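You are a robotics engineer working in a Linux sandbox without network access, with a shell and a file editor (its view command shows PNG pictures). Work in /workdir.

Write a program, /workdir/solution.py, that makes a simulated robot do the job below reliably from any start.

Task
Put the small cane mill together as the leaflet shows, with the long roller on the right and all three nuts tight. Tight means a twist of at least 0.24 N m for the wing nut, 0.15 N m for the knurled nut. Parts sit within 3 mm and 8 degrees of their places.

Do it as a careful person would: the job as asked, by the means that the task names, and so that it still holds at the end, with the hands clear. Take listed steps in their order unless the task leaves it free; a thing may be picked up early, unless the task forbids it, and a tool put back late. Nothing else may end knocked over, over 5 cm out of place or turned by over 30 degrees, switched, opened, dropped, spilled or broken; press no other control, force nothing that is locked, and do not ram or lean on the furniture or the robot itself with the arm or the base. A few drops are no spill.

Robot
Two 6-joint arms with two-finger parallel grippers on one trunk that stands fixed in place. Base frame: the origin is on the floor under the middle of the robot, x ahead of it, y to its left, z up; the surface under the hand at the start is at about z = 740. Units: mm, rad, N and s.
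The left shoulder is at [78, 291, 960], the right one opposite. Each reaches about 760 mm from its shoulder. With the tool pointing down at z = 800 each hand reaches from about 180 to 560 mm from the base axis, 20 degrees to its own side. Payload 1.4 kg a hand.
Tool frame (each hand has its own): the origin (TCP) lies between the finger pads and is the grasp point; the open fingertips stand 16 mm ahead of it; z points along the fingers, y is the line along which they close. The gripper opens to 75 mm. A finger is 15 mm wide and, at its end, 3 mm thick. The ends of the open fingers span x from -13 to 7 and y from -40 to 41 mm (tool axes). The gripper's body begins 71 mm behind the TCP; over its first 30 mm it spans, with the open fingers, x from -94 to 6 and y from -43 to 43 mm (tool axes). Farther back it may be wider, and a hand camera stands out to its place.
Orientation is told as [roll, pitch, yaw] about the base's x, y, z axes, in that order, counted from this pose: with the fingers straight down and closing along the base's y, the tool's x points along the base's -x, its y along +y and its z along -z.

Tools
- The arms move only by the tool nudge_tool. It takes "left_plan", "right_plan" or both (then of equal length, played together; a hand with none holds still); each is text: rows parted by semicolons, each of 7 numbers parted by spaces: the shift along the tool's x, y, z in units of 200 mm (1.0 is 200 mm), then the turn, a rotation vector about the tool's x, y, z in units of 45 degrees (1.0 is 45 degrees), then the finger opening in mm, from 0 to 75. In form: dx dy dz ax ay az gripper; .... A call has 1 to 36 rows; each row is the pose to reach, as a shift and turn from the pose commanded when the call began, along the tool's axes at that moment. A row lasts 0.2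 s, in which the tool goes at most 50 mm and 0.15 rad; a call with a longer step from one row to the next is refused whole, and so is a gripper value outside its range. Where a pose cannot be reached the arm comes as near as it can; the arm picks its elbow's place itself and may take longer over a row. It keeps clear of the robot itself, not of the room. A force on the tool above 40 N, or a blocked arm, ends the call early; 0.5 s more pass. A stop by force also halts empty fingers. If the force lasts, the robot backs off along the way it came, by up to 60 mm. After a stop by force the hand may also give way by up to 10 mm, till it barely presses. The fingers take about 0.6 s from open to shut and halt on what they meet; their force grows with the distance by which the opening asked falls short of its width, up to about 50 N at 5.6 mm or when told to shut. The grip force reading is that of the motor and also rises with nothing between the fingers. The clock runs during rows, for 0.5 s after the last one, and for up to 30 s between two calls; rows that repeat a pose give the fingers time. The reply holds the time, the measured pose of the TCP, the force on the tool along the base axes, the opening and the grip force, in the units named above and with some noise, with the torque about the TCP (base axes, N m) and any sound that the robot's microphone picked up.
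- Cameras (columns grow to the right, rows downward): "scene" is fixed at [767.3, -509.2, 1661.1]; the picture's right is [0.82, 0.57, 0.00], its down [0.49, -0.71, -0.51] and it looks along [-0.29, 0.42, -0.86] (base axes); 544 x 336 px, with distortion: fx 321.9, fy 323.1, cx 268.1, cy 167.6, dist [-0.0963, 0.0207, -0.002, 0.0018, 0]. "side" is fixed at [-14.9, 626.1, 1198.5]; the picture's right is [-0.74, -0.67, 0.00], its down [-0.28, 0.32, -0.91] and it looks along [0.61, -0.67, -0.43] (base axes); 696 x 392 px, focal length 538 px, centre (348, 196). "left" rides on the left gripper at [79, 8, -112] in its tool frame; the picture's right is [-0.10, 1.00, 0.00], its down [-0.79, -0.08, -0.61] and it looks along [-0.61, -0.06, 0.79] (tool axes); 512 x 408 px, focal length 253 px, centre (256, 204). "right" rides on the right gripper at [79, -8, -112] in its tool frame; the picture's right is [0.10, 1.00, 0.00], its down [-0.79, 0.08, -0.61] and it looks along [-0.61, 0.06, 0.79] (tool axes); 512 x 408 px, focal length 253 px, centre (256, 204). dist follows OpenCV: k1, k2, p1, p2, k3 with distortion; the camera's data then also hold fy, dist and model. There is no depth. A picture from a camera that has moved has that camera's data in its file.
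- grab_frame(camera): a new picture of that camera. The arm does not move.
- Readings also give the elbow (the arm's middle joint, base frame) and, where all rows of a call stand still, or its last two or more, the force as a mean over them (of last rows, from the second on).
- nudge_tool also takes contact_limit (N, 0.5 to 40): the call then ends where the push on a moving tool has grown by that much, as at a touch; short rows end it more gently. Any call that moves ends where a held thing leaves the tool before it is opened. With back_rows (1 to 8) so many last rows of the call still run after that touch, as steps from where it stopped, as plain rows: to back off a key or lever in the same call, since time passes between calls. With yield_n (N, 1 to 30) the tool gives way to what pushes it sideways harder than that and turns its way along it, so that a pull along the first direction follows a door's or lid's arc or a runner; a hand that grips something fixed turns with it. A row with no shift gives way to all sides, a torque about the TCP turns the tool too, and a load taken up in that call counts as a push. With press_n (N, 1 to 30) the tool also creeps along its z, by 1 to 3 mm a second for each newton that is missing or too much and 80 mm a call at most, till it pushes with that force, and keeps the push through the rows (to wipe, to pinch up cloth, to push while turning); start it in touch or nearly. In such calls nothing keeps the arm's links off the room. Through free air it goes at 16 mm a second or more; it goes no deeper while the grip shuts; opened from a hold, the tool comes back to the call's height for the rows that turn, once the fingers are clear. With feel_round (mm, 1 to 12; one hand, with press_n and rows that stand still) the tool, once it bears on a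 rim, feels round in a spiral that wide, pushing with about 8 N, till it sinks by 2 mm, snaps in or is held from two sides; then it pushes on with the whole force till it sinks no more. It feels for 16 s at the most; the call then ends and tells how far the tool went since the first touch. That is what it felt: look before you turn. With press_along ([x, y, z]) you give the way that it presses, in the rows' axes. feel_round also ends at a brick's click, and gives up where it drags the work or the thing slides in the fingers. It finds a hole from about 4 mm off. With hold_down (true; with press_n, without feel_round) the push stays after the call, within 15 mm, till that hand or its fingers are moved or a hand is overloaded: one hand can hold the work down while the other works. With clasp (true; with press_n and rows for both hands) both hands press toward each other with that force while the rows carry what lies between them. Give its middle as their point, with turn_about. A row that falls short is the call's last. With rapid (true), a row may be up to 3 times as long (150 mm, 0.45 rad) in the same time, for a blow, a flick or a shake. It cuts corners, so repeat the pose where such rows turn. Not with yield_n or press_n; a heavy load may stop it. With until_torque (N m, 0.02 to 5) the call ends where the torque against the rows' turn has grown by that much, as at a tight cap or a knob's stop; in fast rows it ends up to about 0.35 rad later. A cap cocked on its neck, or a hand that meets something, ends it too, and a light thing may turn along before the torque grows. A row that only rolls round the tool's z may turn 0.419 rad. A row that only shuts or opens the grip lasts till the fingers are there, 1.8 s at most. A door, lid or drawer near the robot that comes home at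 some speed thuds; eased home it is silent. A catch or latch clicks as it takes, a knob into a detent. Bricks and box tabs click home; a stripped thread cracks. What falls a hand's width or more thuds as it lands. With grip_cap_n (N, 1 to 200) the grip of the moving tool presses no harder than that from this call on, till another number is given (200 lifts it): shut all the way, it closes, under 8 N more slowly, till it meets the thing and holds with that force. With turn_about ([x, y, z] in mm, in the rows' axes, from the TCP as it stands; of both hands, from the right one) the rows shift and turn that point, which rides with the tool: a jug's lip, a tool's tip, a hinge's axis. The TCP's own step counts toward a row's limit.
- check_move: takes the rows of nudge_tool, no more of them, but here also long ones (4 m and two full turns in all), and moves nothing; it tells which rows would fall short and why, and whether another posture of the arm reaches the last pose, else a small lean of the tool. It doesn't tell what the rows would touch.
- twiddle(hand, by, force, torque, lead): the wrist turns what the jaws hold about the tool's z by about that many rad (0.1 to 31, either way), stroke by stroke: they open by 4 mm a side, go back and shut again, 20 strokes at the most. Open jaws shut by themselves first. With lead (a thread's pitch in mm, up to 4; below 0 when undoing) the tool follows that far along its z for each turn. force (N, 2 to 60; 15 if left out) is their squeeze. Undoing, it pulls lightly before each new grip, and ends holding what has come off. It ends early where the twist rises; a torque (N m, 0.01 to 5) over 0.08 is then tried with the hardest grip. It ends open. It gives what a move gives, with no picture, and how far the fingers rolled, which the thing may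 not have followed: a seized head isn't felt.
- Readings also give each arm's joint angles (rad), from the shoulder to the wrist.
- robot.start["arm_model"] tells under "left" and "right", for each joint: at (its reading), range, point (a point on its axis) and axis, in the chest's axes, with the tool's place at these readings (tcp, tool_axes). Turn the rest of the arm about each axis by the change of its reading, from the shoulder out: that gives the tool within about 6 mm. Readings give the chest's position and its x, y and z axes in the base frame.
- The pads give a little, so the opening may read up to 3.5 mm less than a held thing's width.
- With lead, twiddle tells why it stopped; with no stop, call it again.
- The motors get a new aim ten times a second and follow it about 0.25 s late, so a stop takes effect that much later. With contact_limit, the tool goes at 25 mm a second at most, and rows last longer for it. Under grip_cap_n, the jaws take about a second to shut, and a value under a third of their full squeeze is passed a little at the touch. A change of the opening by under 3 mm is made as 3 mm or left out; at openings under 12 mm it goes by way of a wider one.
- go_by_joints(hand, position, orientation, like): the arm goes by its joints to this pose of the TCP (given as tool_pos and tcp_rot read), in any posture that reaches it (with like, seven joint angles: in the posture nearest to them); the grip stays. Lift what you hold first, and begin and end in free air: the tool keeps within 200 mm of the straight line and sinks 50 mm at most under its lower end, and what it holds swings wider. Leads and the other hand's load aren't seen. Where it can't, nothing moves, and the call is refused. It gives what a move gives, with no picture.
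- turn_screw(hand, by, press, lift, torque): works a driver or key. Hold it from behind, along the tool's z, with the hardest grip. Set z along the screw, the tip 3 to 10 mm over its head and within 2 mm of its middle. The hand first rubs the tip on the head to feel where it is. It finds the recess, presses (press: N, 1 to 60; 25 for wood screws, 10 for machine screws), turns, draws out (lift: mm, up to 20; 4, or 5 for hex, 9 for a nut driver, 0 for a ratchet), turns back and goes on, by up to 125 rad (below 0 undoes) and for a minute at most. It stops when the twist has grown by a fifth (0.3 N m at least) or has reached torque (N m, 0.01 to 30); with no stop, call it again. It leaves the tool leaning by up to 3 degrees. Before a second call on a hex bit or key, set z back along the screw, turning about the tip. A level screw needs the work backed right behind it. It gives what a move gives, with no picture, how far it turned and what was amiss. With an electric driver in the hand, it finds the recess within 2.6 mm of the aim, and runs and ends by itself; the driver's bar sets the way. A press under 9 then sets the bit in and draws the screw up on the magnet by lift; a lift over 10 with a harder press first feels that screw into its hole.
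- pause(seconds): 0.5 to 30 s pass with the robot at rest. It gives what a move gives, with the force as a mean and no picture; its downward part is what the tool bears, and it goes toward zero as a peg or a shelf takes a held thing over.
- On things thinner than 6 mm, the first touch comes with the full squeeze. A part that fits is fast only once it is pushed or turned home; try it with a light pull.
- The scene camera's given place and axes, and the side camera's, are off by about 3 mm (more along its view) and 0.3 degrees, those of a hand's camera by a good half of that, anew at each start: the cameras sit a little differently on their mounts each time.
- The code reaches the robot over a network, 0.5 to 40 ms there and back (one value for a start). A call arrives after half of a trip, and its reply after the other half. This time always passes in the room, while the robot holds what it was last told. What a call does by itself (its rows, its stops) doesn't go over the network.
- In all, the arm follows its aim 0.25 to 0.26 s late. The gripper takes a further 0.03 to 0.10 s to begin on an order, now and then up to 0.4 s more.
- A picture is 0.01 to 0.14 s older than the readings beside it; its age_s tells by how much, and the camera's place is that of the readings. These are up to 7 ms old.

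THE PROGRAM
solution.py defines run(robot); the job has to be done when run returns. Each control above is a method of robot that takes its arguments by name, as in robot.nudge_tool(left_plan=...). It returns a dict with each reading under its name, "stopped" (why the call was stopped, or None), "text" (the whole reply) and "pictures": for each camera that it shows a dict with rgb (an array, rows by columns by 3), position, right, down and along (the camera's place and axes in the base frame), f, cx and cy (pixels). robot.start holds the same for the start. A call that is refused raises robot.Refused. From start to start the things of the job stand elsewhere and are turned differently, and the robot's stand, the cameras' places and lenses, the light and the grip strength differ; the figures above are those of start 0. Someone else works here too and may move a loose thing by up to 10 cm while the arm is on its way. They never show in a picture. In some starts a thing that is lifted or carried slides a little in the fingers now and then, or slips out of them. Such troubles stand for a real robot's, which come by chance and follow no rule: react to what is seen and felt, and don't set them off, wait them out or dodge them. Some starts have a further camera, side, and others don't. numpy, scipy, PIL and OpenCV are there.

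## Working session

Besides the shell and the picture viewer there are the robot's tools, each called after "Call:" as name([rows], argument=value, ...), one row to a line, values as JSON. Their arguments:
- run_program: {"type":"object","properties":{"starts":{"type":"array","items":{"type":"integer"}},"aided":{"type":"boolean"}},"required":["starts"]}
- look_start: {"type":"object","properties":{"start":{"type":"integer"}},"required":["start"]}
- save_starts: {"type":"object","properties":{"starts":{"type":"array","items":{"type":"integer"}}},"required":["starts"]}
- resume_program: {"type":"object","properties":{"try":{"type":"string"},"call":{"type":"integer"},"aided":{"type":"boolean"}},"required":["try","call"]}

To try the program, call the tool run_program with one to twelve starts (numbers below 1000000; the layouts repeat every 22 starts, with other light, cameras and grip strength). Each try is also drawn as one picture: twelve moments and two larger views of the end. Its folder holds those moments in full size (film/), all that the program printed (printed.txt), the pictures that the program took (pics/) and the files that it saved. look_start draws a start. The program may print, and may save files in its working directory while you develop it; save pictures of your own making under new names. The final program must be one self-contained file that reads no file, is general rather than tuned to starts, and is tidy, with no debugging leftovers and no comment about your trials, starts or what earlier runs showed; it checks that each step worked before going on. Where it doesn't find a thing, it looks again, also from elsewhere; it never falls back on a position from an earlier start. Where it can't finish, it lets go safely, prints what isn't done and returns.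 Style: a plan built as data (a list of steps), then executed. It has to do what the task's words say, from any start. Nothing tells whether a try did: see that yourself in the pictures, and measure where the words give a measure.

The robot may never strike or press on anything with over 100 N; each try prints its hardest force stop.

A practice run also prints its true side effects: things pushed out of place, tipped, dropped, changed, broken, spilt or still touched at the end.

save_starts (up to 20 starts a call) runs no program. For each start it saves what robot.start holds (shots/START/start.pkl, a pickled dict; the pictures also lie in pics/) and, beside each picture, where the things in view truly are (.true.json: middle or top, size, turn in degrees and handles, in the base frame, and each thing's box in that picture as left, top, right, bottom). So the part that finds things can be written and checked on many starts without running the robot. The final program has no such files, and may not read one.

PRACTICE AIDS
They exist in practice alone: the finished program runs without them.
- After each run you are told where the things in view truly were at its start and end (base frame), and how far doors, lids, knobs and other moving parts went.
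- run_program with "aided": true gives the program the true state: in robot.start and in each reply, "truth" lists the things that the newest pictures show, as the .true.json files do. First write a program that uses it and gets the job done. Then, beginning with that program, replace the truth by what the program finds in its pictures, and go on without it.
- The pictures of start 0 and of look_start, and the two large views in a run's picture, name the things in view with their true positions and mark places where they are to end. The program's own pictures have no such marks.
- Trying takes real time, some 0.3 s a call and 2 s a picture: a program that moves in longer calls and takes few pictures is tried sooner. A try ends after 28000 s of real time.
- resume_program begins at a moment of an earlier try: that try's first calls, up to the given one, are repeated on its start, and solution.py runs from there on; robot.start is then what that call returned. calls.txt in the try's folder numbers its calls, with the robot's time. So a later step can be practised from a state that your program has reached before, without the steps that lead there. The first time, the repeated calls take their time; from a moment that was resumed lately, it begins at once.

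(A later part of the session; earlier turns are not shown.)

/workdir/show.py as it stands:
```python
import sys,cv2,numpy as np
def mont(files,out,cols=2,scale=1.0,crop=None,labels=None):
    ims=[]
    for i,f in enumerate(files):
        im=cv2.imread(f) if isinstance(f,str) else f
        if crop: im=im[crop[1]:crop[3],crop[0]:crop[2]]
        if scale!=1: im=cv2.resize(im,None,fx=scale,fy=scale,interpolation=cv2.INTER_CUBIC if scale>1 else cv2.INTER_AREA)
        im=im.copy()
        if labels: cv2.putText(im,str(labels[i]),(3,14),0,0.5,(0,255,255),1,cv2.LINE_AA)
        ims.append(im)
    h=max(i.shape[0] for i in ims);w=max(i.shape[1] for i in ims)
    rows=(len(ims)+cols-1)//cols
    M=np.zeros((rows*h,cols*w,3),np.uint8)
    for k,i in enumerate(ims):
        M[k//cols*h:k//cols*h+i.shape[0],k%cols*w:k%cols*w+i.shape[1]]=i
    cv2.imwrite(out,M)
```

View /workdir/v/a.png

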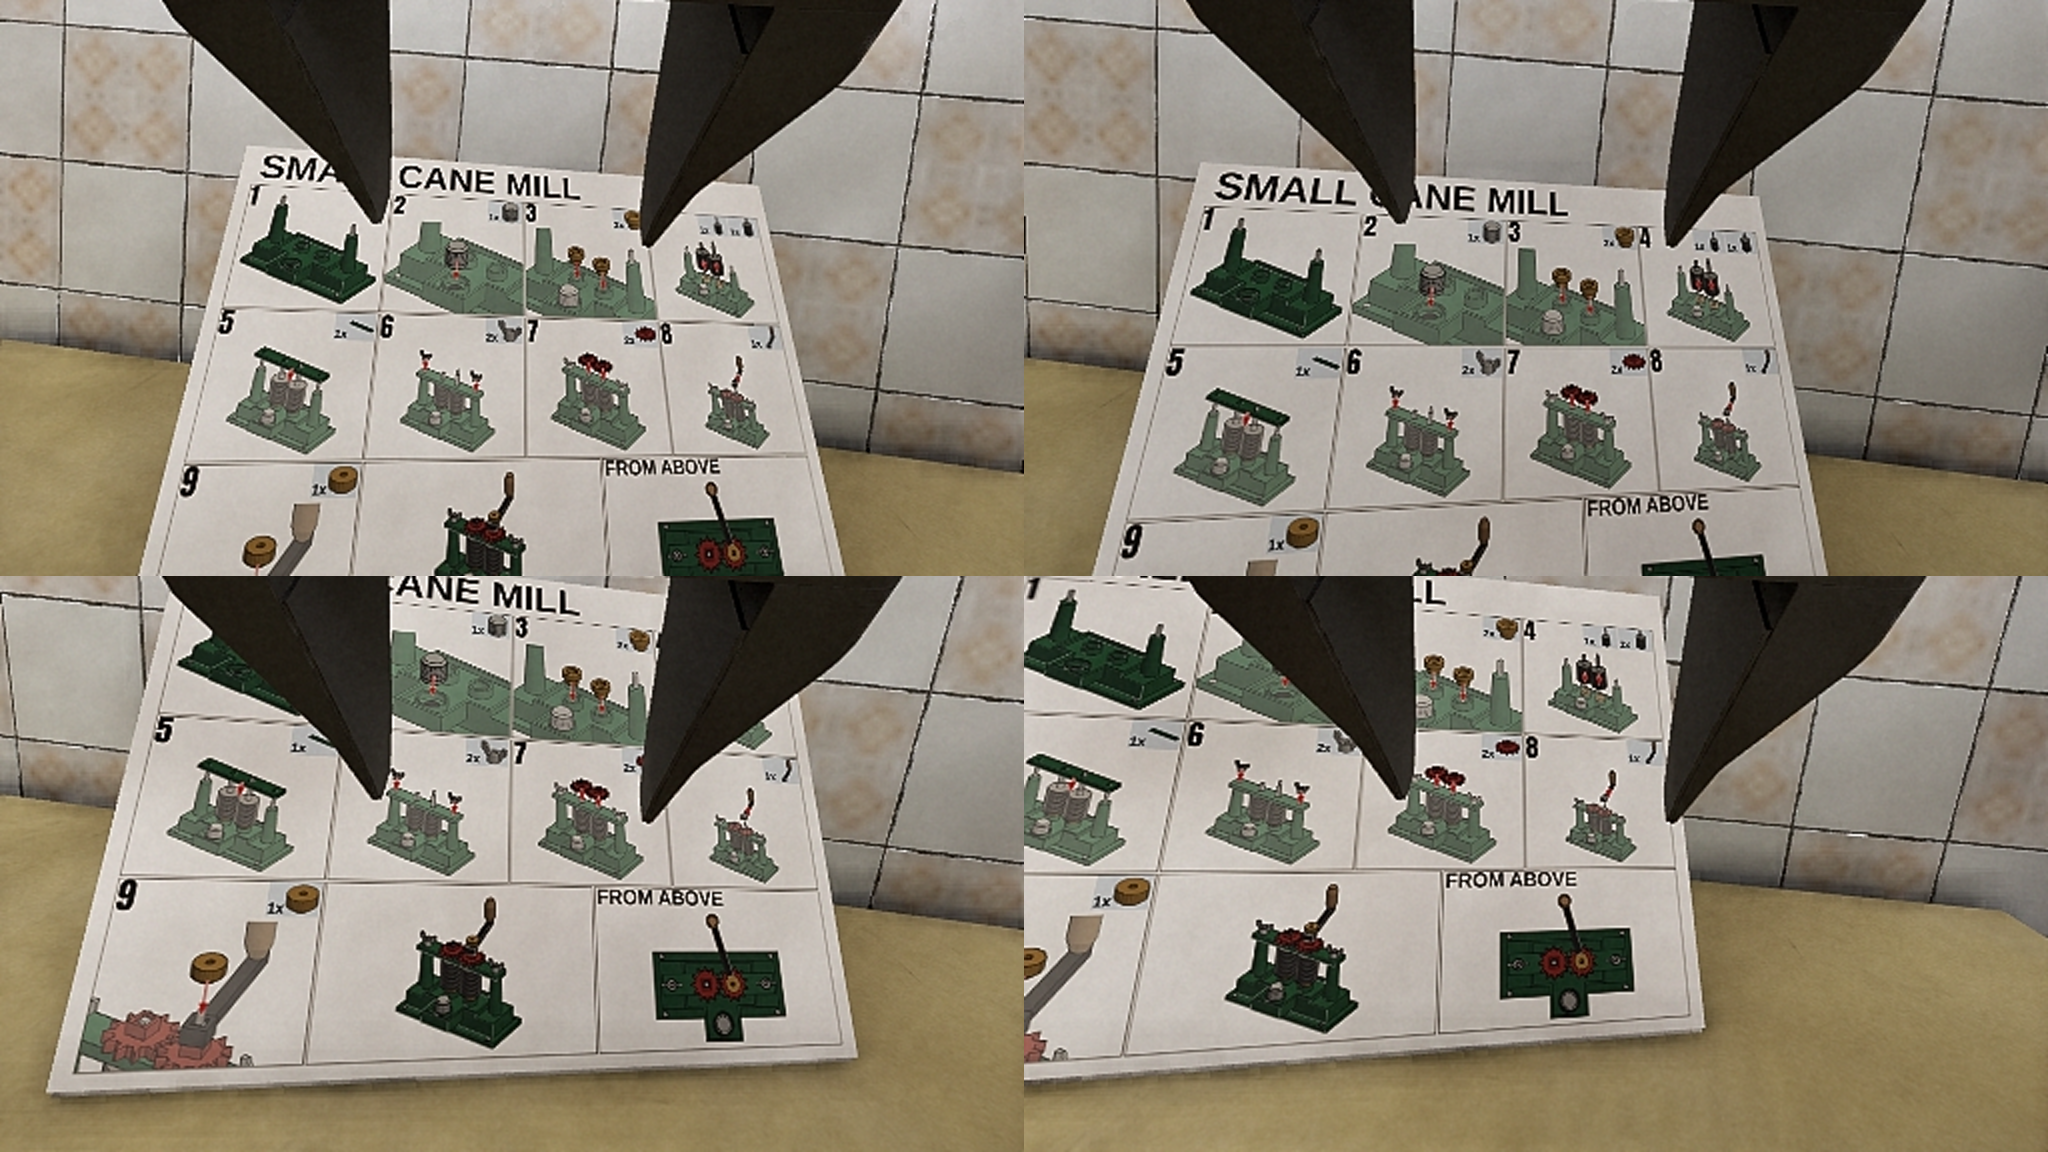

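```bash
cd /workdir; cat > kin0.py <<'E'
import numpy as np, pickle
from scipy.spatial.transform import Rotation as Rot
R0=np.diag([-1.,1.,-1.])
def rpy2R(r): return Rot.from_euler('xyz', r).as_matrix() @ R0
def zero_model(m):
    idx=[0,1,3,4,5,6]
    at=np.array(m['at'])[idx]; P=np.array(m['point'],float)[idx]; A=np.array(m['axis'],float)[idx]
    A/=np.linalg.norm(A,axis=1)[:,None]
    tcp=np.array(m['tcp']); T=np.array(m['tool_axes']).T
    ref=np.array([0,0,np.pi/2,np.pi/2,np.pi/2,0])
    for i in range(6):
        R=Rot.from_rotvec(A[i]*(ref[i]-at[i])).as_matrix()
        for j in range(i+1,6):
            P[j]=P[i]+R@(P[j]-P[i]);A[j]=R@A[j]
        tcp=P[i]+R@(tcp-P[i]);T=R@T
    return P,A,tcp,T
if __name__=='__main__':
    np.set_printoptions(precision=3,suppress=True,linewidth=150)
    for side in ['left','right']:
        Z=[zero_model(pickle.load(open(f'shots/{s}/start.pkl','rb'))['arm_model'][side]) for s in range(40)]
        for k in range(4):
            a=np.array([z[k] for z in Z]); print(side,k,'\n',a.mean(0),'std',a.std(0).max())
E
python3 kin0.py
```

```text
left 0 
 [[ 60.    300.    -40.9  ]
 [ 79.997 299.981  -0.   ]
 [ 80.002 299.974 263.999]
 [325.003 299.977 324.004]
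 [364.5   300.003 250.   ]
 [325.011 300.002 214.703]] std 0.03405910423321908
left 1 
 [[ 0.  0. -1.]
 [-0.  1.  0.]
 [-0.  1. -0.]
 [-0.  1. -0.]
 [ 1.  0.  0.]
 [-0.  0.  1.]] std 7.993772713640764e-05
left 2 
 [281.005 300.002  83.705] std 0.03600472474799513
left 3 
 [[-1. -0.  0.]
 [-0.  1. -0.]
 [-0. -0. -1.]] std 7.797200775242287e-05
right 0 
 [[  60.    -300.     -40.9  ]
 [  80.004 -299.978    0.   ]
 [  80.001 -299.975  263.998]
 [ 325.005 -299.975  324.002]
 [ 364.498 -299.995  250.006]
 [ 325.001 -299.996  214.705]] std 0.03964769062028103
right 1 
 [[ 0.  0.  1.]
 [-0.  1.  0.]
 [-0.  1. -0.]
 [-0.  1. -0.]
 [-1. -0. -0.]
 [ 0. -0. -1.]] std 8.80336124134502e-05
right 2 
 [ 281.    -299.989   83.704] std 0.0375409544020711
right 3 
 [[-1. -0.  0.]
 [-0.  1. -0.]
 [-0. -0. -1.]] std 8.803331735706596e-05
```

```bash
cd /workdir; cat > kin.py <<'E'
import numpy as np
from scipy.spatial.transform import Rotation as Rot
FINGERS_DOWN = np.diag([-1., 1., -1.])
def rpy2R(r): return Rot.from_euler('xyz', r).as_matrix() @ FINGERS_DOWN
def R2rpy(R): return Rot.from_matrix(R @ FINGERS_DOWN).as_euler('xyz')
def rotv(v): return Rot.from_rotvec(v).as_matrix()
def logR(R): return Rot.from_matrix(R).as_rotvec()
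def pose(p=(0,0,0), R=None):
    T=np.eye(4); T[:3,3]=p
    if R is not None: T[:3,:3]=R
    return T
def inv(T):
    return pose(-T[:3,:3].T@T[:3,3], T[:3,:3].T)
def rx(a): c,s=np.cos(a),np.sin(a); return np.array([[1,0,0],[0,c,-s],[0,s,c]])
def ry(a): c,s=np.cos(a),np.sin(a); return np.array([[c,0,s],[0,1,0],[-s,0,c]])
def rz(a): c,s=np.cos(a),np.sin(a); return np.array([[c,-s,0],[s,c,0],[0,0,1]])
H=np.pi/2
LO=np.array([-2.58309,-1.53589,0.03491,-1.53589,0.03491,-2.05949]); HI=np.array([3.01942,2.05949,3.05433,1.53589,3.10669,2.05949])
IDX=[0,1,3,4,5,6]
class Kin:
    def __init__(s, side):
        s.sg = 1. if side=='right' else -1.
        s.foot=np.array([60.,-300*s.sg,960.])
    def chain(s,q):
        g=s.sg
        R1=rz(g*q[0]); p2=s.foot+R1@[20,0,0]
        R2=R1@ry(q[1]); p3=p2+R2@[0,0,264]
        R3=R2@ry(q[2]-H); p4=p3+R3@[245,0,60]
        R4=R3@ry(q[3]-H); p5=p4+R4@[0,0,-74]
        R5=R4@rx(-g*(q[4]-H)); R6=R5@rz(-g*q[5])
        p=p5+R6@[-44,0,-166.3]
        P=np.array([s.foot,p2,p3,p4,p5,p5]); A=np.array([[0,0,g],R1[:,1],R1[:,1],R1[:,1],-g*R4[:,0],-g*R5[:,2]])
        return pose(p,R6@FINGERS_DOWN),P,A
    def fk(s,q): return s.chain(q)[0]
    def jac(s,q):
        T,P,A=s.chain(q)
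        return np.vstack([np.cross(A,T[:3,3]-P).T,A.T])
    def ik(s,T):
        """returns q, and reach margin in mm (negative = out of reach)"""
        g=s.sg; R6=T[:3,:3]@FINGERS_DOWN
        w=T[:3,3]-R6@[-44,0,-166.3]-s.foot
        a=np.arctan2(w[1],w[0]); M=rz(-a)@R6
        b=np.arcsin(np.clip(-M[1,2],-1,1)); pit=np.arctan2(M[0,2],M[2,2]); c=np.arctan2(M[1,0],M[1,1])
        x=np.hypot(w[0],w[1])-20+74*np.sin(pit); z=w[2]+74*np.cos(pit)
        L1,L2=264.,np.hypot(245,60); d=np.hypot(x,z)
        e=np.arccos(np.clip((d*d-L1*L1-L2*L2)/(2*L1*L2),-1,1))
        q2=np.arctan2(x,z)-np.arctan2(L2*np.sin(e),L1+L2*np.cos(e))
        q3=e+np.arctan2(60,245)
        q4=pit-q2-q3+2*H
        return np.array([g*a,q2,q3,q4,H-g*b,-g*c]), L1+L2-d
E
python3 -c "
from kin import *
import pickle
np.set_printoptions(precision=3,suppress=True,linewidth=150)
log=pickle.load(open('runs/003_start0/log.pkl','rb'))
for r,q in log:
  for side in ['right','left'][:1 if r is not log[0][0] else 2]:
    K=Kin(side); j=np.array(r[side+'_joint angles'])[IDX]; T=K.fk(j)
    Tm=pose(r[side+'_tool_pos'],rpy2R(r[side+'_tcp_rot']))
    print(T[:3,3]-Tm[:3,3], logR(T[:3,:3]@Tm[:3,:3].T), K.ik(Tm)[0]-j, round(K.ik(Tm)[1],1))
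    p=q['pictures']['right']; 
    C=pose(p['position'],np.array([p['right'],p['down'],p['along']]).T)
    if side=='right': print('   cam',(inv(T)@C)[:3,3], logR((inv(T)@C)[:3,:3]),p['age_s'])
print(log[0][1].keys(), log[0][1]['pictures']['right'].keys())
print(log[0][0]['text'])
# reach table: min tilt for radial distance
K=Kin('right')
for z in (750,790,830,870,900,950):
  out=[]
  for r in (400,450,480,500,520,540,560,580,600,620,650,680):
    for t in range(0,90):
        T=pose(K.foot*[1,1,0]+[r,0,z],rpy2R([0,-np.radians(t),0]))
        q,m=K.ik(T)
        if m>8 and (q>LO+.03).all() and (q<HI-.03).all(): break
    out.append((r,t))
  print(z,out)
"
```

```text
[0.08  0.254 0.115] [-0.001 -0.     0.   ] [-0.001 -0.001  0.001 -0.    -0.001 -0.   ] 134.9
   cam [  79.16    -7.747 -111.953] [-0.534 -0.484  1.413] 0.015
[-0.119 -0.218  0.194] [-0.001 -0.002 -0.   ] [-0.001  0.002 -0.001  0.001 -0.    -0.001] 104.1
[-0.08   0.139  0.019] [-0.     0.     0.002] [ 0.     0.    -0.     0.     0.002  0.001] 59.0
   cam [  78.697   -8.197 -112.083] [-0.534 -0.484  1.413] 0.018
[-0.132  0.232 -0.611] [-0.001  0.001  0.002] [-0.     0.006 -0.014  0.007  0.001  0.002] 0.9
   cam [  79.115   -8.259 -112.369] [-0.534 -0.483  1.413] 0.038
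[0.016 0.336 0.108] [-0.     0.    -0.001] [-0.001 -0.009  0.019 -0.011 -0.001 -0.001] 0.7
   cam [  79.202   -8.263 -112.005] [-0.534 -0.483  1.412] 0.014
[-0.204 -0.286 -0.498] [ 0.     0.    -0.002] [ 0.     0.001 -0.004  0.002 -0.001 -0.002] 35.5
   cam [  78.843   -7.865 -112.374] [-0.536 -0.483  1.411] 0.015
[-0.172  0.208 -0.022] [0.    0.    0.001] [-0.     0.001 -0.001  0.     0.001  0.001] 49.4
   cam [  78.886   -8.202 -111.853] [-0.535 -0.484  1.412] 0.027
[-0.072 -0.245 -0.144] [-0. -0.  0.] [ 0.     0.009 -0.02   0.01   0.     0.001] 0.6
   cam [  79.062   -7.798 -112.58 ] [-0.533 -0.485  1.412] 0.029
[-0.176  0.54  -0.124] [-0.     0.    -0.001] [-0.001 -0.    -0.    -0.    -0.001 -0.002] 3.7
   cam [  78.837   -8.575 -112.454] [-0.533 -0.485  1.412] 0.04
dict_keys(['stopped', 'text', 'taken', 'truth', 'pictures']) dict_keys(['position', 'right', 'down', 'along', 'f', 'cx', 'cy', 'age_s', 'rgb'])
clock: 3.0
left_tool_pos: [289.4, 167.6, 1020.2]
left_tcp_rot: [-0.01, -0.005, -0.007]
left_force: [-0.5, 0.7, -0.5]
left_mean force: [-0.26, 0.54, -0.14]
left_moment: [-0.02, 0.0, 0.03]
left_opening: 74.9
left_finger_force: 0.1
left_joint angles: [0.449, 0.122, 0.0, 1.534, 1.475, 1.564, 0.442]
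left_elbow: [107.0, 277.0, 1222.1]
right_tool_pos: [478.0, -199.7, 1031.4]
right_tcp_rot: [0.009, -0.81, 0.014]
right_force: [0.2, -0.4, 2.5]
right_mean force: [0.47, -0.78, 4.11]
right_moment: [-0.04, 0.15, 0.17]
right_opening: 74.9
right_finger_force: 0.0
right_joint angles: [0.29, 0.066, 0.0, 1.719, 0.564, 1.761, 0.192]
right_elbow: [96.0, -288.9, 1223.0]
right joints allow a turn about the tool's z of: [1.92, -2.269]
chest position: [-0.1, 0.1, 960.2]
chest axes: [[1.0, 0.0, 0.0], [0.0, 1.0, 0.0], [0.0, 0.0, 1.0]]
750 [(400, 0), (450, 0), (480, 0), (500, 4), (520, 9), (540, 14), (560, 19), (580, 23), (600, 28), (620, 33), (650, 41), (680, 49)]
790 [(400, 0), (450, 0), (480, 1), (500, 5), (520, 10), (540, 15), (560, 20), (580, 24), (600, 29), (620, 34), (650, 41), (680, 49)]
830 [(400, 0), (450, 0), (480, 2), (500, 7), (520, 12), (540, 17), (560, 21), (580, 26), (600, 30), (620, 35), (650, 42), (680, 50)]
870 [(400, 0), (450, 0), (480, 5), (500, 10), (520, 15), (540, 19), (560, 24), (580, 28), (600, 33), (620, 37), (650, 44), (680, 52)]
900 [(400, 0), (450, 0), (480, 8), (500, 12), (520, 17), (540, 21), (560, 26), (580, 30), (600, 35), (620, 39), (650, 46), (680, 54)]
950 [(400, 0), (450, 6), (480, 13), (500, 17), (520, 22), (540, 26), (560, 30), (580, 35), (600, 39), (620, 43), (650, 50), (680, 57)]
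```

```bash
cd /workdir; cat > rob.py <<'E'
import numpy as np, pickle
from kin import *
def tool_rot(head,tilt,roll=0.): return rz(head)@ry(-tilt)@rz(roll)@FINGERS_DOWN
class Arm:
    def __init__(s, robot, side, log):
        s.robot, s.side, s.log = robot, side, log
        s.K=Kin(side); s.g=75; s.take(robot.start); s.cmd=s.T.copy()
    def take(s,r):
        s.r=r; s.q=np.array(r[s.side+'_joint angles'])[IDX]; s.T=pose(r[s.side+'_tool_pos'],rpy2R(r[s.side+'_tcp_rot']))
    def rec(s,r,kind):
        s.take(r); s.log.append(dict(kind=kind,side=s.side,cmd=s.cmd.copy(),g=s.g,r={k:v for k,v in r.items() if k!='pictures'})); return r
    def jump(s,T):
        q,m=s.K.ik(T); like=np.zeros(7); like[IDX]=q
        r=s.robot.go_by_joints(hand=s.side,position=[float(x) for x in T[:3,3]],orientation=[float(x) for x in R2rpy(T[:3,:3])],like=[float(x) for x in like])
        s.cmd=T.copy(); return s.rec(r,'jump')
    def rows(s,Ts,g=None,**kw):
        if g is not None: s.g=g
        I=inv(s.cmd); out=[]
        for T in Ts:
            D=I@T; out.append(' '.join('%.6f'%v for v in np.r_[D[:3,3]/200,logR(D[:3,:3])/(np.pi/4),s.g]))
        r=s.robot.nudge_tool(**{s.side+'_plan':';'.join(out)},**kw)
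        s.cmd=Ts[-1].copy(); return s.rec(r,'rows')
    def line(s,T,g=None,step=30,astep=.1,hold=2,**kw):
        d=T[:3,3]-s.cmd[:3,3]; w=logR(T[:3,:3]@s.cmd[:3,:3].T)
        n=max(1,int(np.ceil(max(np.linalg.norm(d)/step,np.linalg.norm(w)/astep))))
        Ts=[pose(s.cmd[:3,3]+d*k/n,rotv(w*k/n)@s.cmd[:3,:3]) for k in range(1,n+1)]+[T]*hold
        while Ts:
            r=s.rows(Ts[:36],g,**kw); Ts=Ts[36:]
        return r
    def joints(s,q,n=2,hold=2,**kw):
        q0=s.K.ik(s.cmd)[0]
        return s.rows([s.K.fk(q0+(q-q0)*min(k,n)/n) for k in range(1,n+1+hold)],**kw)
    def shot(s,cam=None):
        cam=cam or s.side
        r=s.robot.grab_frame(camera=cam); s.log[-1].setdefault('pics',{})[cam]=r['pictures'][cam]; s.log[-1]['truth']=r.get('truth'); return r['pictures'][cam]
    def reach(s,p,head=None,tmin=0.,margin=10):
        p=np.array(p,float)
        if head is None: head=np.arctan2(*(p-s.K.foot)[1::-1])
        for t in np.radians(np.arange(tmin,70)):
            T=pose(p,tool_rot(head,t)); q,m=s.K.ik(T)
            if m>margin and (q>LO+.04).all() and (q<HI-.04).all(): return T
E
cat > solution.py <<'E'
import sys; sys.path.insert(0,'/workdir')
from rob import *
np.set_printoptions(precision=4,suppress=True,linewidth=150)
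def run(robot):
    log=[]
    for side in ('right','left'):
        a=Arm(robot,side,log); sg=a.K.sg
        T=a.reach([450,-300*sg,950],tmin=25)
        r=a.jump(T); print(r['text'] if side=='right' else '')
        print('jump',a.q-a.K.ik(a.cmd)[0])
        q0=a.K.ik(T)[0]
        for j in range(6):
            st=[.004,.004,.004,.015,.015,.015][j]
            e=[]
            for k in [8,9,10,11,10,9,8,7,6,5,4,3,2,1,0,-1,-2,-3,-4,-12,0][: (21 if side=='right' else 1)]+([] if side=='right' else [-8,0]):
                q=q0.copy(); q[j]+=k*st
                a.joints(q,n=2 if j<3 else 4); e.append((k*st,a.q[j]-q0[j]))
            print(side,j,' '.join('%.3f:%.3f'%x for x in e))
    pickle.dump(log,open('log.pkl','wb'))
E
```

```text
(no output)
```

Call:
run_program(starts=[0])

```text
start 0: the program ran to its end; ended at 221 s after 146 calls; force stops 0; side effects: none; picture: runs/004_start0/film.png
truly, at the start (base frame, mm): brass bush middle [416.0, 31.0, 750.0], turned -126.0 degrees; short roller middle [654.0, 249.0, 799.0], turned -104.0 degrees; mill gear middle [620.0, -220.0, 749.0], turned -90.0 degrees; brass bush middle [558.0, 138.0, 750.0], turned -115.0 degrees; long roller middle [637.0, 179.0, 811.0], turned -104.0 degrees; mill gear middle [619.0, -304.0, 749.0], turned -97.0 degrees; bridge plate middle [439.0, 191.0, 757.0], turned -51.0 degrees; mill crank middle [553.0, -306.0, 770.0], turned -95.0 degrees; drain strainer middle [549.0, 247.0, 755.0], turned -99.0 degrees; wing nut middle [401.0, -101.0, 750.0], turned -23.0 degrees; wing nut middle [412.0, -284.0, 750.0], turned 30.0 degrees; knurled nut middle [344.0, -231.0, 747.0], turned -108.0 degrees; bridge rest middle [439.0, 191.0, 746.0], turned -51.0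 degrees; drilled block middle [646.0, 214.0, 751.0], turned -104.0 degrees
truly, at the end (base frame, mm): brass bush middle [416.0, 31.0, 750.0], turned -126.0 degrees; short roller middle [654.0, 249.0, 799.0], turned -104.0 degrees; mill gear middle [620.0, -220.0, 749.0], turned -90.0 degrees; brass bush middle [558.0, 138.0, 750.0], turned -115.0 degrees; long roller middle [637.0, 179.0, 811.0], turned -104.0 degrees; mill gear middle [619.0, -304.0, 749.0], turned -97.0 degrees; bridge plate middle [439.0, 191.0, 757.0], turned -51.0 degrees; mill crank middle [553.0, -306.0, 770.0], turned -95.0 degrees; drain strainer middle [549.0, 247.0, 755.0], turned -99.0 degrees; wing nut middle [401.0, -101.0, 750.0], turned -23.0 degrees; wing nut middle [412.0, -284.0, 750.0], turned 30.0 degrees; knurled nut middle [344.0, -231.0, 747.0], turned -108.0 degrees; bridge rest middle [439.0, 191.0, 746.0], turned -51.0 degrees; drilled block middle [646.0, 214.0, 751.0], turned -104.0 degrees; cane mill leaflet middle [823.0, -170.0, 873.0], turned -77.0 degrees
left_joint angles: [0.449, 0.122, 0.0, 1.534, 1.475, 1.564, 0.442]
left_elbow: [107.0, 277.0, 1222.1]
right_tool_pos: [441.8, -300.4, 955.5]
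right_tcp_rot: [-0.025, -0.409, 0.058]
right_force: [3.9, 1.1, 3.5]
right_moment: [-0.06, 0.14, 0.01]
right_opening: 74.9
right_finger_force: 0.1
right_joint angles: [0.005, 0.211, 0.0, 1.698, 0.824, 1.576, -0.047]
right_elbow: [134.9, -299.9, 1217.9]
chest position: [-0.1, 0.1, 960.2]
chest axes: [[1.0, 0.0001, 0.0], [-0.0001, 1.0, 0.0], [0.0, 0.0, 1.0]]
jump [ 0.005  -0.0106 -0.0153  0.0536  0.0052 -0.047 ]
right 0 0.032:0.024 0.036:0.028 0.040:0.031 0.044:0.037 0.040:0.037 0.036:0.035 0.032:0.033 0.028:0.031 0.024:0.030 0.020:0.030 0.016:0.023 0.012:0.019 0.008:0.016 0.004:0.012 0.000:0.007 -0.004:0.003 -0.008:-0.002 -0.012:-0.005 -0.016:-0.009 -0.048:-0.042 0.000:-0.007
right 1 0.032:0.012 0.036:0.014 0.040:0.022 0.044:0.022 0.040:0.022 0.036:0.022 0.032:0.022 0.028:0.022 0.024:0.022 0.020:0.022 0.016:0.022 0.012:0.021 0.008:0.021 0.004:0.021 0.000:0.021 -0.004:0.021 -0.008:0.021 -0.012:0.017 -0.016:0.015 -0.048:-0.021 0.000:-0.018
right 2 0.032:0.011 0.036:0.018 0.040:0.029 0.044:0.031 0.040:0.031 0.036:0.031 0.032:0.031 0.028:0.029 0.024:0.029 0.020:0.029 0.016:0.029 0.012:0.029 0.008:0.027 0.004:0.020 0.000:0.015 -0.004:0.013 -0.008:0.013 -0.012:0.008 -0.016:-0.001 -0.048:-0.029 0.000:-0.027
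right 3 0.120:0.103 0.135:0.117 0.150:0.136 0.165:0.145 0.150:0.143 0.135:0.143 0.120:0.143 0.105:0.118 0.090:0.110 0.075:0.094 0.060:0.082 0.045:0.068 0.030:0.049 0.015:0.042 0.000:0.026 -0.015:0.001 -0.030:-0.007 -0.045:-0.021 -0.060:-0.032 -0.180:-0.150 0.000:-0.016
right 4 0.120:0.099 0.135:0.115 0.150:0.127 0.165:0.146 0.150:0.146 0.135:0.145 0.120:0.139 0.105:0.124 0.090:0.111 0.075:0.099 0.060:0.075 0.045:0.063 0.030:0.050 0.015:0.038 0.000:0.014 -0.015:0.002 -0.030:-0.012 -0.045:-0.023 -0.060:-0.035 -0.180:-0.166 0.000:-0.012
right 5 0.120:0.105 0.135:0.124 0.150:0.133 0.165:0.150 0.150:0.148 0.135:0.147 0.120:0.136 0.105:0.124 0.090:0.103 0.075:0.093 0.060:0.073 0.045:0.059 0.030:0.049 0.015:0.028 0.000:0.017 -0.015:-0.003 -0.030:-0.014 -0.045:-0.024 -0.060:-0.045 -0.180:-0.169 0.000:-0.017

jump [-0.003  -0.0086 -0.0183  0.0636  0.0002  0.042 ]
left 0 0.032:0.026 -0.032:-0.021 0.000:-0.007
left 1 0.032:0.008 -0.032:0.001 0.000:0.001
left 2 0.032:0.015 -0.032:-0.010 0.000:-0.008
left 3 0.120:0.099 -0.120:-0.103 0.000:-0.021
left 4 0.120:0.103 -0.120:-0.103 0.000:-0.016
left 5 0.120:0.108 -0.120:-0.112 0.000:-0.014
```

```bash
cd /workdir; cat > solution.py <<'E'
import sys; sys.path.insert(0,'/workdir')
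from rob import *
np.set_printoptions(precision=1,suppress=True,linewidth=150)
def run(robot):
    log=[]
    a=Arm(robot,'right',log); sg=a.K.sg
    T=a.reach([560,-150,950],tmin=32)
    r=a.jump(T)
    q0=a.K.ik(T)[0]
    for j in (0,1,2,3):
        st=[.001,.002,.002,.003,.015,.015][j]
        e=[]
        q=q0.copy(); q[j]-=.06; a.joints(q)
        for k in list(range(0,24))+list(range(10,-14,-1)):
            q=q0.copy(); q[j]+=k*st
            a.joints(q,n=1,hold=0); e.append((1000*k*st,1000*(a.K.ik(a.T)[0][j]-q0[j])))
        print(j,' '.join('%.0f:%.1f'%x for x in e))
    rng=np.random.default_rng(0)
    A=np.array([.012,.04,.034,.03,.028,.026])
    for name,amps in [('fast',[(-1)**k*(1-k/20) for k in range(14)]+[0,0]),('slow',[(-1)**(k//2)*(1-k/40) for k in range(28)]+[0,0]),('none',[0,0])]:
        for i in range(8):
            q=q0+rng.normal(size=6)*.03
            a.joints(q,n=2,hold=0)
            a.rows([a.K.fk(q+A*x) for x in amps])
            print(name,1000*(a.K.ik(a.T)[0]-q),a.T[:3,3]-a.cmd[:3,3],a.r['stopped'])
    pickle.dump(log,open('log.pkl','wb'))
E
```

```text
(no output)
```

Call:
run_program(starts=[0], aided=true)

```text
start 0: the program crashed; ended at 146 s after 199 calls; force stops 0; side effects: none; picture: runs/005_start0/film.png
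truly, at the start (base frame, mm): brass bush middle [416.0, 31.0, 750.0], turned -126.0 degrees; short roller middle [654.0, 249.0, 799.0], turned -104.0 degrees; mill gear middle [620.0, -220.0, 749.0], turned -90.0 degrees; brass bush middle [558.0, 138.0, 750.0], turned -115.0 degrees; long roller middle [637.0, 179.0, 811.0], turned -104.0 degrees; mill gear middle [619.0, -304.0, 749.0], turned -97.0 degrees; bridge plate middle [439.0, 191.0, 757.0], turned -51.0 degrees; mill crank middle [553.0, -306.0, 770.0], turned -95.0 degrees; drain strainer middle [549.0, 247.0, 755.0], turned -99.0 degrees; wing nut middle [401.0, -101.0, 750.0], turned -23.0 degrees; wing nut middle [412.0, -284.0, 750.0], turned 30.0 degrees; knurled nut middle [344.0, -231.0, 747.0], turned -108.0 degrees; bridge rest middle [439.0, 191.0, 746.0], turned -51.0 degrees; drilled block middle [646.0, 214.0, 751.0], turned -104.0 degrees
truly, at the end (base frame, mm): brass bush middle [416.0, 31.0, 750.0], turned -126.0 degrees; short roller middle [654.0, 249.0, 799.0], turned -104.0 degrees; mill gear middle [620.0, -220.0, 749.0], turned -90.0 degrees; brass bush middle [558.0, 138.0, 750.0], turned -115.0 degrees; long roller middle [637.0, 179.0, 811.0], turned -104.0 degrees; mill gear middle [619.0, -304.0, 749.0], turned -97.0 degrees; bridge plate middle [439.0, 191.0, 757.0], turned -51.0 degrees; mill crank middle [553.0, -306.0, 770.0], turned -95.0 degrees; drain strainer middle [549.0, 247.0, 755.0], turned -99.0 degrees; wing nut middle [401.0, -101.0, 750.0], turned -23.0 degrees; wing nut middle [412.0, -284.0, 750.0], turned 30.0 degrees; knurled nut middle [344.0, -231.0, 747.0], turned -108.0 degrees; cane mill leaflet middle [823.0, -170.0, 873.0], turned -77.0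 degrees; bridge rest middle [439.0, 191.0, 746.0], turned -51.0 degrees; drilled block middle [646.0, 214.0, 751.0], turned -104.0 degrees
0 0:-2.5 1:-0.0 2:0.4 3:1.9 4:2.0 5:2.8 6:2.8 7:3.0 8:2.9 9:3.1 10:3.3 11:4.9 12:5.1 13:7.4 14:7.6 15:9.7 16:9.8 17:10.0 18:10.2 19:11.5 20:11.0 21:12.2 22:13.8 23:14.8 10:10.9 9:10.0 8:9.2 7:8.3 6:7.7 5:7.4 4:7.4 3:6.9 2:7.7 1:7.4 0:7.4 -1:7.1 -2:5.6 -3:5.5 -4:2.0 -5:1.5 -6:1.5 -7:1.9 -8:0.7 -9:0.2 -10:-2.2 -11:-2.5 -12:-3.8 -13:-5.8
1 0:-18.5 2:-18.0 4:-18.3 6:-18.8 8:-18.3 10:-18.3 12:-17.4 14:-14.8 16:-4.3 18:-7.3 20:-6.6 22:-4.5 24:-4.5 26:3.1 28:5.9 30:6.2 32:6.3 34:6.7 36:6.5 38:10.2 40:13.3 42:14.7 44:15.3 46:26.3 20:26.3 18:26.5 16:26.2 14:27.4 12:27.0 10:27.0 8:27.1 6:27.1 4:28.1 2:26.0 0:27.8 -2:27.3 -4:26.9 -6:27.3 -8:24.6 -10:24.4 -12:23.8 -14:23.8 -16:23.6 -18:22.7 -20:23.0 -22:18.3 -24:12.8 -26:12.5
2 0:-24.8 2:-15.5 4:-13.6 6:-10.3 8:-9.6 10:2.9 12:0.6 14:0.6 16:0.4 18:2.7 20:3.5 22:7.3 24:9.6 26:14.6 28:15.2 30:25.3 32:24.3 34:31.2 36:30.9 38:30.9 40:31.4 42:30.0 44:30.7 46:35.3 20:35.7 18:36.0 16:29.2 14:26.1 12:22.7 10:23.2 8:22.1 6:18.0 4:21.2 2:21.2 0:14.8 -2:9.4 -4:1.0 -6:-2.3 -8:-2.2 -10:-0.4 -12:-1.1 -14:-1.2 -16:-8.3 -18:-8.3 -20:-8.9 -22:-8.9 -24:-14.1 -26:-16.0
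3 0:-20.1 3:-15.7 6:-12.7 9:-14.0 12:-12.7 15:-3.9 18:-4.9 21:-2.5 24:3.9 27:4.5 30:10.6 33:10.9 36:17.3 39:23.4 42:27.3 45:27.9 48:32.5 51:34.5 54:35.5 57:36.9 60:48.6 63:46.8 66:47.3 69:47.7 30:48.1 27:46.5 24:45.6 21:41.8 18:42.5 15:31.4 12:31.5 9:31.5 6:26.7 3:26.8 0:10.8 -3:10.9 -6:9.7 -9:10.1 -12:4.7 -15:0.5 -18:-0.1 -21:-1.4 -24:-3.4 -27:-3.3 -30:-6.3 -33:-15.2 -36:-21.6 -39:-22.2
Traceback (most recent call last):
  File "solution.py", line 24, in run
    a.rows([a.K.fk(q+A*x) for x in amps])
    ~~~~~~^^^^^^^^^^^^^^^^^^^^^^^^^^^^^^^
  File "/workdir/rob.py", line 21, in rows
    r=s.robot.nudge_tool(**{s.side+'_plan':';'.join(out)},**kw)
Refused: row 2 steps farther than a row can; nothing moved
```

```bash
cd /workdir; cat runs/005_start0/printed.txt | head -5
```

```text
0 0:-2.5 1:-0.0 2:0.4 3:1.9 4:2.0 5:2.8 6:2.8 7:3.0 8:2.9 9:3.1 10:3.3 11:4.9 12:5.1 13:7.4 14:7.6 15:9.7 16:9.8 17:10.0 18:10.2 19:11.5 20:11.0 21:12.2 22:13.8 23:14.8 10:10.9 9:10.0 8:9.2 7:8.3 6:7.7 5:7.4 4:7.4 3:6.9 2:7.7 1:7.4 0:7.4 -1:7.1 -2:5.6 -3:5.5 -4:2.0 -5:1.5 -6:1.5 -7:1.9 -8:0.7 -9:0.2 -10:-2.2 -11:-2.5 -12:-3.8 -13:-5.8
1 0:-18.5 2:-18.0 4:-18.3 6:-18.8 8:-18.3 10:-18.3 12:-17.4 14:-14.8 16:-4.3 18:-7.3 20:-6.6 22:-4.5 24:-4.5 26:3.1 28:5.9 30:6.2 32:6.3 34:6.7 36:6.5 38:10.2 40:13.3 42:14.7 44:15.3 46:26.3 20:26.3 18:26.5 16:26.2 14:27.4 12:27.0 10:27.0 8:27.1 6:27.1 4:28.1 2:26.0 0:27.8 -2:27.3 -4:26.9 -6:27.3 -8:24.6 -10:24.4 -12:23.8 -14:23.8 -16:23.6 -18:22.7 -20:23.0 -22:18.3 -24:12.8 -26:12.5
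2 0:-24.8 2:-15.5 4:-13.6 6:-10.3 8:-9.6 10:2.9 12:0.6 14:0.6 16:0.4 18:2.7 20:3.5 22:7.3 24:9.6 26:14.6 28:15.2 30:25.3 32:24.3 34:31.2 36:30.9 38:30.9 40:31.4 42:30.0 44:30.7 46:35.3 20:35.7 18:36.0 16:29.2 14:26.1 12:22.7 10:23.2 8:22.1 6:18.0 4:21.2 2:21.2 0:14.8 -2:9.4 -4:1.0 -6:-2.3 -8:-2.2 -10:-0.4 -12:-1.1 -14:-1.2 -16:-8.3 -18:-8.3 -20:-8.9 -22:-8.9 -24:-14.1 -26:-16.0
3 0:-20.1 3:-15.7 6:-12.7 9:-14.0 12:-12.7 15:-3.9 18:-4.9 21:-2.5 24:3.9 27:4.5 30:10.6 33:10.9 36:17.3 39:23.4 42:27.3 45:27.9 48:32.5 51:34.5 54:35.5 57:36.9 60:48.6 63:46.8 66:47.3 69:47.7 30:48.1 27:46.5 24:45.6 21:41.8 18:42.5 15:31.4 12:31.5 9:31.5 6:26.7 3:26.8 0:10.8 -3:10.9 -6:9.7 -9:10.1 -12:4.7 -15:0.5 -18:-0.1 -21:-1.4 -24:-3.4 -27:-3.3 -30:-6.3 -33:-15.2 -36:-21.6 -39:-22.2
Traceback (most recent call last):
```

```bash
cd /workdir; cat > solution.py <<'E'
import sys; sys.path.insert(0,'/workdir')
from rob import *
np.set_printoptions(precision=1,suppress=True,linewidth=150)
def run(robot):
    log=[]
    a=Arm(robot,'right',log); sg=a.K.sg
    T=a.reach([560,-150,950],tmin=32)
    r=a.jump(T)
    q0=a.K.ik(T)[0]
    rng=np.random.default_rng(0)
    A=np.array([.012,.04,-.034,.03,.028,.026])
    def rep(name,E):
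        E=np.array(E); print(name,'mean',E.mean(0),'std',E.std(0))
    for name,amps in [('fast',[(-1)**k*(1-k/20) for k in range(14)]+[0,0]),
                      ('fast2',[(-1)**k*1.2*(1-k/40) for k in range(30)]+[0,0]),
                      ('slow',[(-1)**(k//2)*(1-k/40) for k in range(28)]+[0,0]),
                      ('sine',[np.sin(k*np.pi/3)*1.15*(1-k/50) for k in range(34)]+[0,0]),
                      ('one2',[-1,-2,-2,-2,-1,0,0,0]),('one4',[-1,-2,-2,-2,-1.5,-1,-.5,0,0,0]),('one8',[-1,-2,-2,-2]+list(np.linspace(-2,0,9))+[0,0]),
                      ('one1',[-1,-2,-2,-2,-2,0,0,0])]:
        E=[]
        for i in range(10):
            q=q0+rng.normal(size=6)*.03
            a.joints(q,n=3,hold=0)
            a.rows([a.K.fk(q+A*x) for x in amps])
            E.append(np.r_[1000*(a.q-q),a.T[:3,3]-a.cmd[:3,3]])
        rep(name,E)
    for name,amps in [('same2',[-1,-2,-2,-2,-1,0,0,0]),('samefast',[(-1)**k*(1-k/20) for k in range(14)]+[0,0])]:
        E=[]
        for i in range(8):
            a.rows([a.K.fk(q+A*x) for x in amps])
            E.append(np.r_[1000*(a.q-q),a.T[:3,3]-a.cmd[:3,3]])
        rep(name,E)
    pickle.dump(log,open('log.pkl','wb'))
E
```

```text
(no output)
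```

Call:
run_program(starts=[0], aided=true)

```text
start 0: the program ran to its end; ended at 491 s after 177 calls; force stops 0; side effects: none; picture: runs/006_start0/film.png
truly, at the start (base frame, mm): brass bush middle [416.0, 31.0, 750.0], turned -126.0 degrees; short roller middle [654.0, 249.0, 799.0], turned -104.0 degrees; mill gear middle [620.0, -220.0, 749.0], turned -90.0 degrees; brass bush middle [558.0, 138.0, 750.0], turned -115.0 degrees; long roller middle [637.0, 179.0, 811.0], turned -104.0 degrees; mill gear middle [619.0, -304.0, 749.0], turned -97.0 degrees; bridge plate middle [439.0, 191.0, 757.0], turned -51.0 degrees; mill crank middle [553.0, -306.0, 770.0], turned -95.0 degrees; drain strainer middle [549.0, 247.0, 755.0], turned -99.0 degrees; wing nut middle [401.0, -101.0, 750.0], turned -23.0 degrees; wing nut middle [412.0, -284.0, 750.0], turned 30.0 degrees; knurled nut middle [344.0, -231.0, 747.0], turned -108.0 degrees; bridge rest middle [439.0, 191.0, 746.0], turned -51.0 degrees; drilled block middle [646.0, 214.0, 751.0], turned -104.0 degrees
truly, at the end (base frame, mm): brass bush middle [416.0, 31.0, 750.0], turned -126.0 degrees; short roller middle [654.0, 249.0, 799.0], turned -104.0 degrees; mill gear middle [620.0, -220.0, 749.0], turned -90.0 degrees; brass bush middle [558.0, 138.0, 750.0], turned -115.0 degrees; long roller middle [637.0, 179.0, 811.0], turned -104.0 degrees; mill gear middle [619.0, -304.0, 749.0], turned -97.0 degrees; bridge plate middle [439.0, 191.0, 757.0], turned -51.0 degrees; mill crank middle [553.0, -306.0, 770.0], turned -95.0 degrees; drain strainer middle [549.0, 247.0, 755.0], turned -99.0 degrees; wing nut middle [401.0, -101.0, 750.0], turned -23.0 degrees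; wing nut middle [412.0, -284.0, 750.0], turned 30.0 degrees; knurled nut middle [344.0, -231.0, 747.0], turned -108.0 degrees; cane mill leaflet middle [823.0, -170.0, 873.0], turned -77.0 degrees; bridge rest middle [439.0, 191.0, 746.0], turned -51.0 degrees; drilled block middle [646.0, 214.0, 751.0], turned -104.0 degrees
fast mean [-0.7  4.2  3.5 -0.   5.2  0.2 -0.3 -1.4 -3.5] std [ 2.5 13.8  4.2  5.1  5.6  4.9  1.5  1.5  7. ]
fast2 mean [ 0.8  9.   7.1 -0.8  0.   0.9 -1.4 -0.1 -6.7] std [ 2.5 10.7  2.4  1.8  4.7  2.8  0.5  1.3  4.9]
slow mean [ 0.2  4.9  5.3 -1.  -0.4 -0.5 -0.9 -0.2 -4.1] std [1.1 3.2 5.4 2.8 1.  0.9 0.7 0.4 2.5]
sine mean [ 0.3  3.7  3.6 -0.5 -0.6  0.3 -0.8 -0.1 -3. ] std [1.3 4.  4.7 3.2 1.6 1.2 0.7 0.4 2.1]
one2 mean [ -6.6 -29.2  27.4 -22.8 -16.8 -14.5  -0.2  -1.5   7.5] std [1.4 2.3 3.7 2.7 1.9 1.5 0.4 0.8 1.3]
one4 mean [ -7.6 -27.8  26.1 -19.3 -18.8 -14.1  -0.7  -1.8   6.8] std [1.6 3.9 6.7 4.2 2.5 1.5 0.5 0.5 0.8]
one8 mean [ -7.1 -29.1  27.8 -19.5 -18.  -15.5  -1.1  -1.5   6.9] std [1.2 3.2 5.7 3.9 2.1 1.7 0.6 0.4 0.7]
one1 mean [ -5.  -29.1  26.9 -21.  -16.2 -12.9  -0.7  -0.8   7.2] std [1.5 3.6 6.5 4.1 2.4 2.  0.7 0.7 1.2]
same2 mean [ -6.2 -32.1  29.5 -21.7 -17.4 -13.3  -0.6  -1.4   8.3] std [0.9 4.1 7.5 5.9 1.  2.4 0.8 0.6 1.1]
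samefast mean [-0.5 -2.6  1.5  0.7 -2.1 -0.1 -0.6 -0.1  0.6] std [1.  2.4 4.5 3.2 0.7 1.6 0.5 0.3 1.2]
```

```bash
cd /workdir; python3 -c "
from rob import *
np.set_printoptions(precision=3,suppress=True,linewidth=150)
K=Kin('right');E=[];Tq=[]
for run in ('004','006'):
  for e in pickle.load(open(f'runs/{run}_start0/log.pkl','rb')):
    if e['side']!='right' or e['kind']!='rows': continue
    r=e['r'];q=np.array(r['right_joint angles'])[IDX]
    F=np.array(r.get('right_mean force',r['right_force']));M=np.array(r['right_moment']);F=np.array(r['right_force'])
    J=K.jac(q);J[:3]/=1000
    E.append(K.ik(e['cmd'])[0]-q);Tq.append(J.T@np.r_[F,M])
E=np.array(E);Tq=np.array(Tq)
for j in range(6):
    c=np.polyfit(E[:,j],Tq[:,j],1);print(j,c,(np.polyval(c,E[:,j])-Tq[:,j]).std(),np.corrcoef(E[:,j],Tq[:,j])[0,1])
"
cat > solution.py <<'E'
import sys; sys.path.insert(0,'/workdir')
from rob import *
np.set_printoptions(precision=1,suppress=True,linewidth=150)
D=np.radians
def run(robot):
    log=[]
    arms={s:Arm(robot,s,log) for s in ('right','left')}
    rng=np.random.default_rng(1)
    things=robot.start['truth']
    for s,a in arms.items():
        a.jump(a.reach([330,-400*a.K.sg,1000]))
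    for s,a in arms.items():
        sg=a.K.sg
        def visit(T):
            if T is None: return
            hi=max(a.cmd[2,3],T[2,3],925)
            U=a.reach([*a.cmd[:2,3],hi],np.arctan2(-a.cmd[0,1],a.cmd[1,1]),np.degrees(np.arccos(-a.cmd[2,2])))
            V=a.reach([*T[:2,3],hi],np.arctan2(-T[0,1],T[1,1]),np.degrees(np.arccos(-T[2,2])))
            if a.cmd[2,3]<915: a.line(U,hold=0)
            if T[2,3]<915: a.line(V,hold=0)
            a.line(T,hold=3); a.shot()
            if a.r['stopped']: print(a.r['stopped'])
        for k in range(26):
            while True:
                z=rng.uniform(915,1020)
                head=D(rng.uniform(-25,85))*sg; tilt=rng.uniform(0,25)
                d=(z-780)*np.tan(D(tilt+rng.uniform(-5,12)))
                c=np.array([535,-25-sg*20])+rng.normal(size=2)*20
                p=[c[0]-d*np.cos(head),c[1]-d*np.sin(head),z]
                T=pose(p,tool_rot(head,D(tilt))); q,m=a.K.ik(T)
                if m>10 and (q>LO+.05).all() and (q<HI-.05).all(): break
            visit(T)
        for t in things:
            c=np.array(t['centre'])
            if c[1]*sg>0 or t['name'] in('bridge rest','drilled block','cane mill leaflet'): continue
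            h0=np.arctan2(*(c-a.K.foot)[1::-1])
            for dh,back,up in ((-.5,5,40),(.5,5,40),(0,40,90)):
                head=h0+dh
                zt=t['foot_top_z'][1]
                p=[c[0]-back*np.cos(head),c[1]-back*np.sin(head),max(zt+up,830)]
                if np.hypot(c[0]-535,c[1]+25)<200: p[2]=max(p[2],905); p[0]-=30*np.cos(head); p[1]-=30*np.sin(head)
                if c[0]>540 and c[1]>100: p[2]=max(p[2],905)
                if c[0]>600: p[0]-=30
                visit(a.reach(p,head))
        visit(a.reach([330,-400*a.K.sg,1000]))
    pickle.dump(log,open('log.pkl','wb'))
E
```

```text
0 [-48.042   0.015] 0.2571780983431006 -0.6278689130505408
1 [22.338  0.255] 1.1630113161120172 0.3220620776941905
2 [-128.713    0.324] 1.1649314887206192 -0.856921498807633
3 [43.781  0.692] 1.6020943782760277 0.356061353750956
4 [-3.018  0.029] 0.11995430373008023 -0.30340819414463943
5 [-6.709 -0.003] 0.04503384498181067 -0.8282187350050264
```

Call:
run_program(starts=[0], aided=true)

```text
start 0: the program ran to its end; ended at 296 s after 246 calls; force stops 0; side effects: none; picture: runs/007_start0/film.png
truly, at the start (base frame, mm): brass bush middle [416.0, 31.0, 750.0], turned -126.0 degrees; short roller middle [654.0, 249.0, 799.0], turned -104.0 degrees; mill gear middle [620.0, -220.0, 749.0], turned -90.0 degrees; brass bush middle [558.0, 138.0, 750.0], turned -115.0 degrees; long roller middle [637.0, 179.0, 811.0], turned -104.0 degrees; mill gear middle [619.0, -304.0, 749.0], turned -97.0 degrees; bridge plate middle [439.0, 191.0, 757.0], turned -51.0 degrees; mill crank middle [553.0, -306.0, 770.0], turned -95.0 degrees; drain strainer middle [549.0, 247.0, 755.0], turned -99.0 degrees; wing nut middle [401.0, -101.0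, 750.0], turned -23.0 degrees; wing nut middle [412.0, -284.0, 750.0], turned 30.0 degrees; knurled nut middle [344.0, -231.0, 747.0], turned -108.0 degrees; bridge rest middle [439.0, 191.0, 746.0], turned -51.0 degrees; drilled block middle [646.0, 214.0, 751.0], turned -104.0 degrees
truly, at the end (base frame, mm): brass bush middle [416.0, 31.0, 750.0], turned -126.0 degrees; short roller middle [654.0, 249.0, 799.0], turned -104.0 degrees; mill gear middle [620.0, -220.0, 749.0], turned -90.0 degrees; brass bush middle [558.0, 138.0, 750.0], turned -115.0 degrees; long roller middle [637.0, 179.0, 811.0], turned -104.0 degrees; mill gear middle [619.0, -304.0, 749.0], turned -97.0 degrees; bridge plate middle [439.0, 191.0, 757.0], turned -51.0 degrees; mill crank middle [553.0, -306.0, 770.0], turned -95.0 degrees; drain strainer middle [549.0, 247.0, 755.0], turned -99.0 degrees; wing nut middle [401.0, -101.0, 750.0], turned -23.0 degrees; wing nut middle [412.0, -284.0, 750.0], turned 30.0 degrees; knurled nut middle [344.0, -231.0, 747.0], turned -108.0 degrees; bridge rest middle [439.0, 191.0, 746.0], turned -51.0 degrees; drilled block middle [646.0, 214.0, 751.0], turned -104.0 degrees
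```

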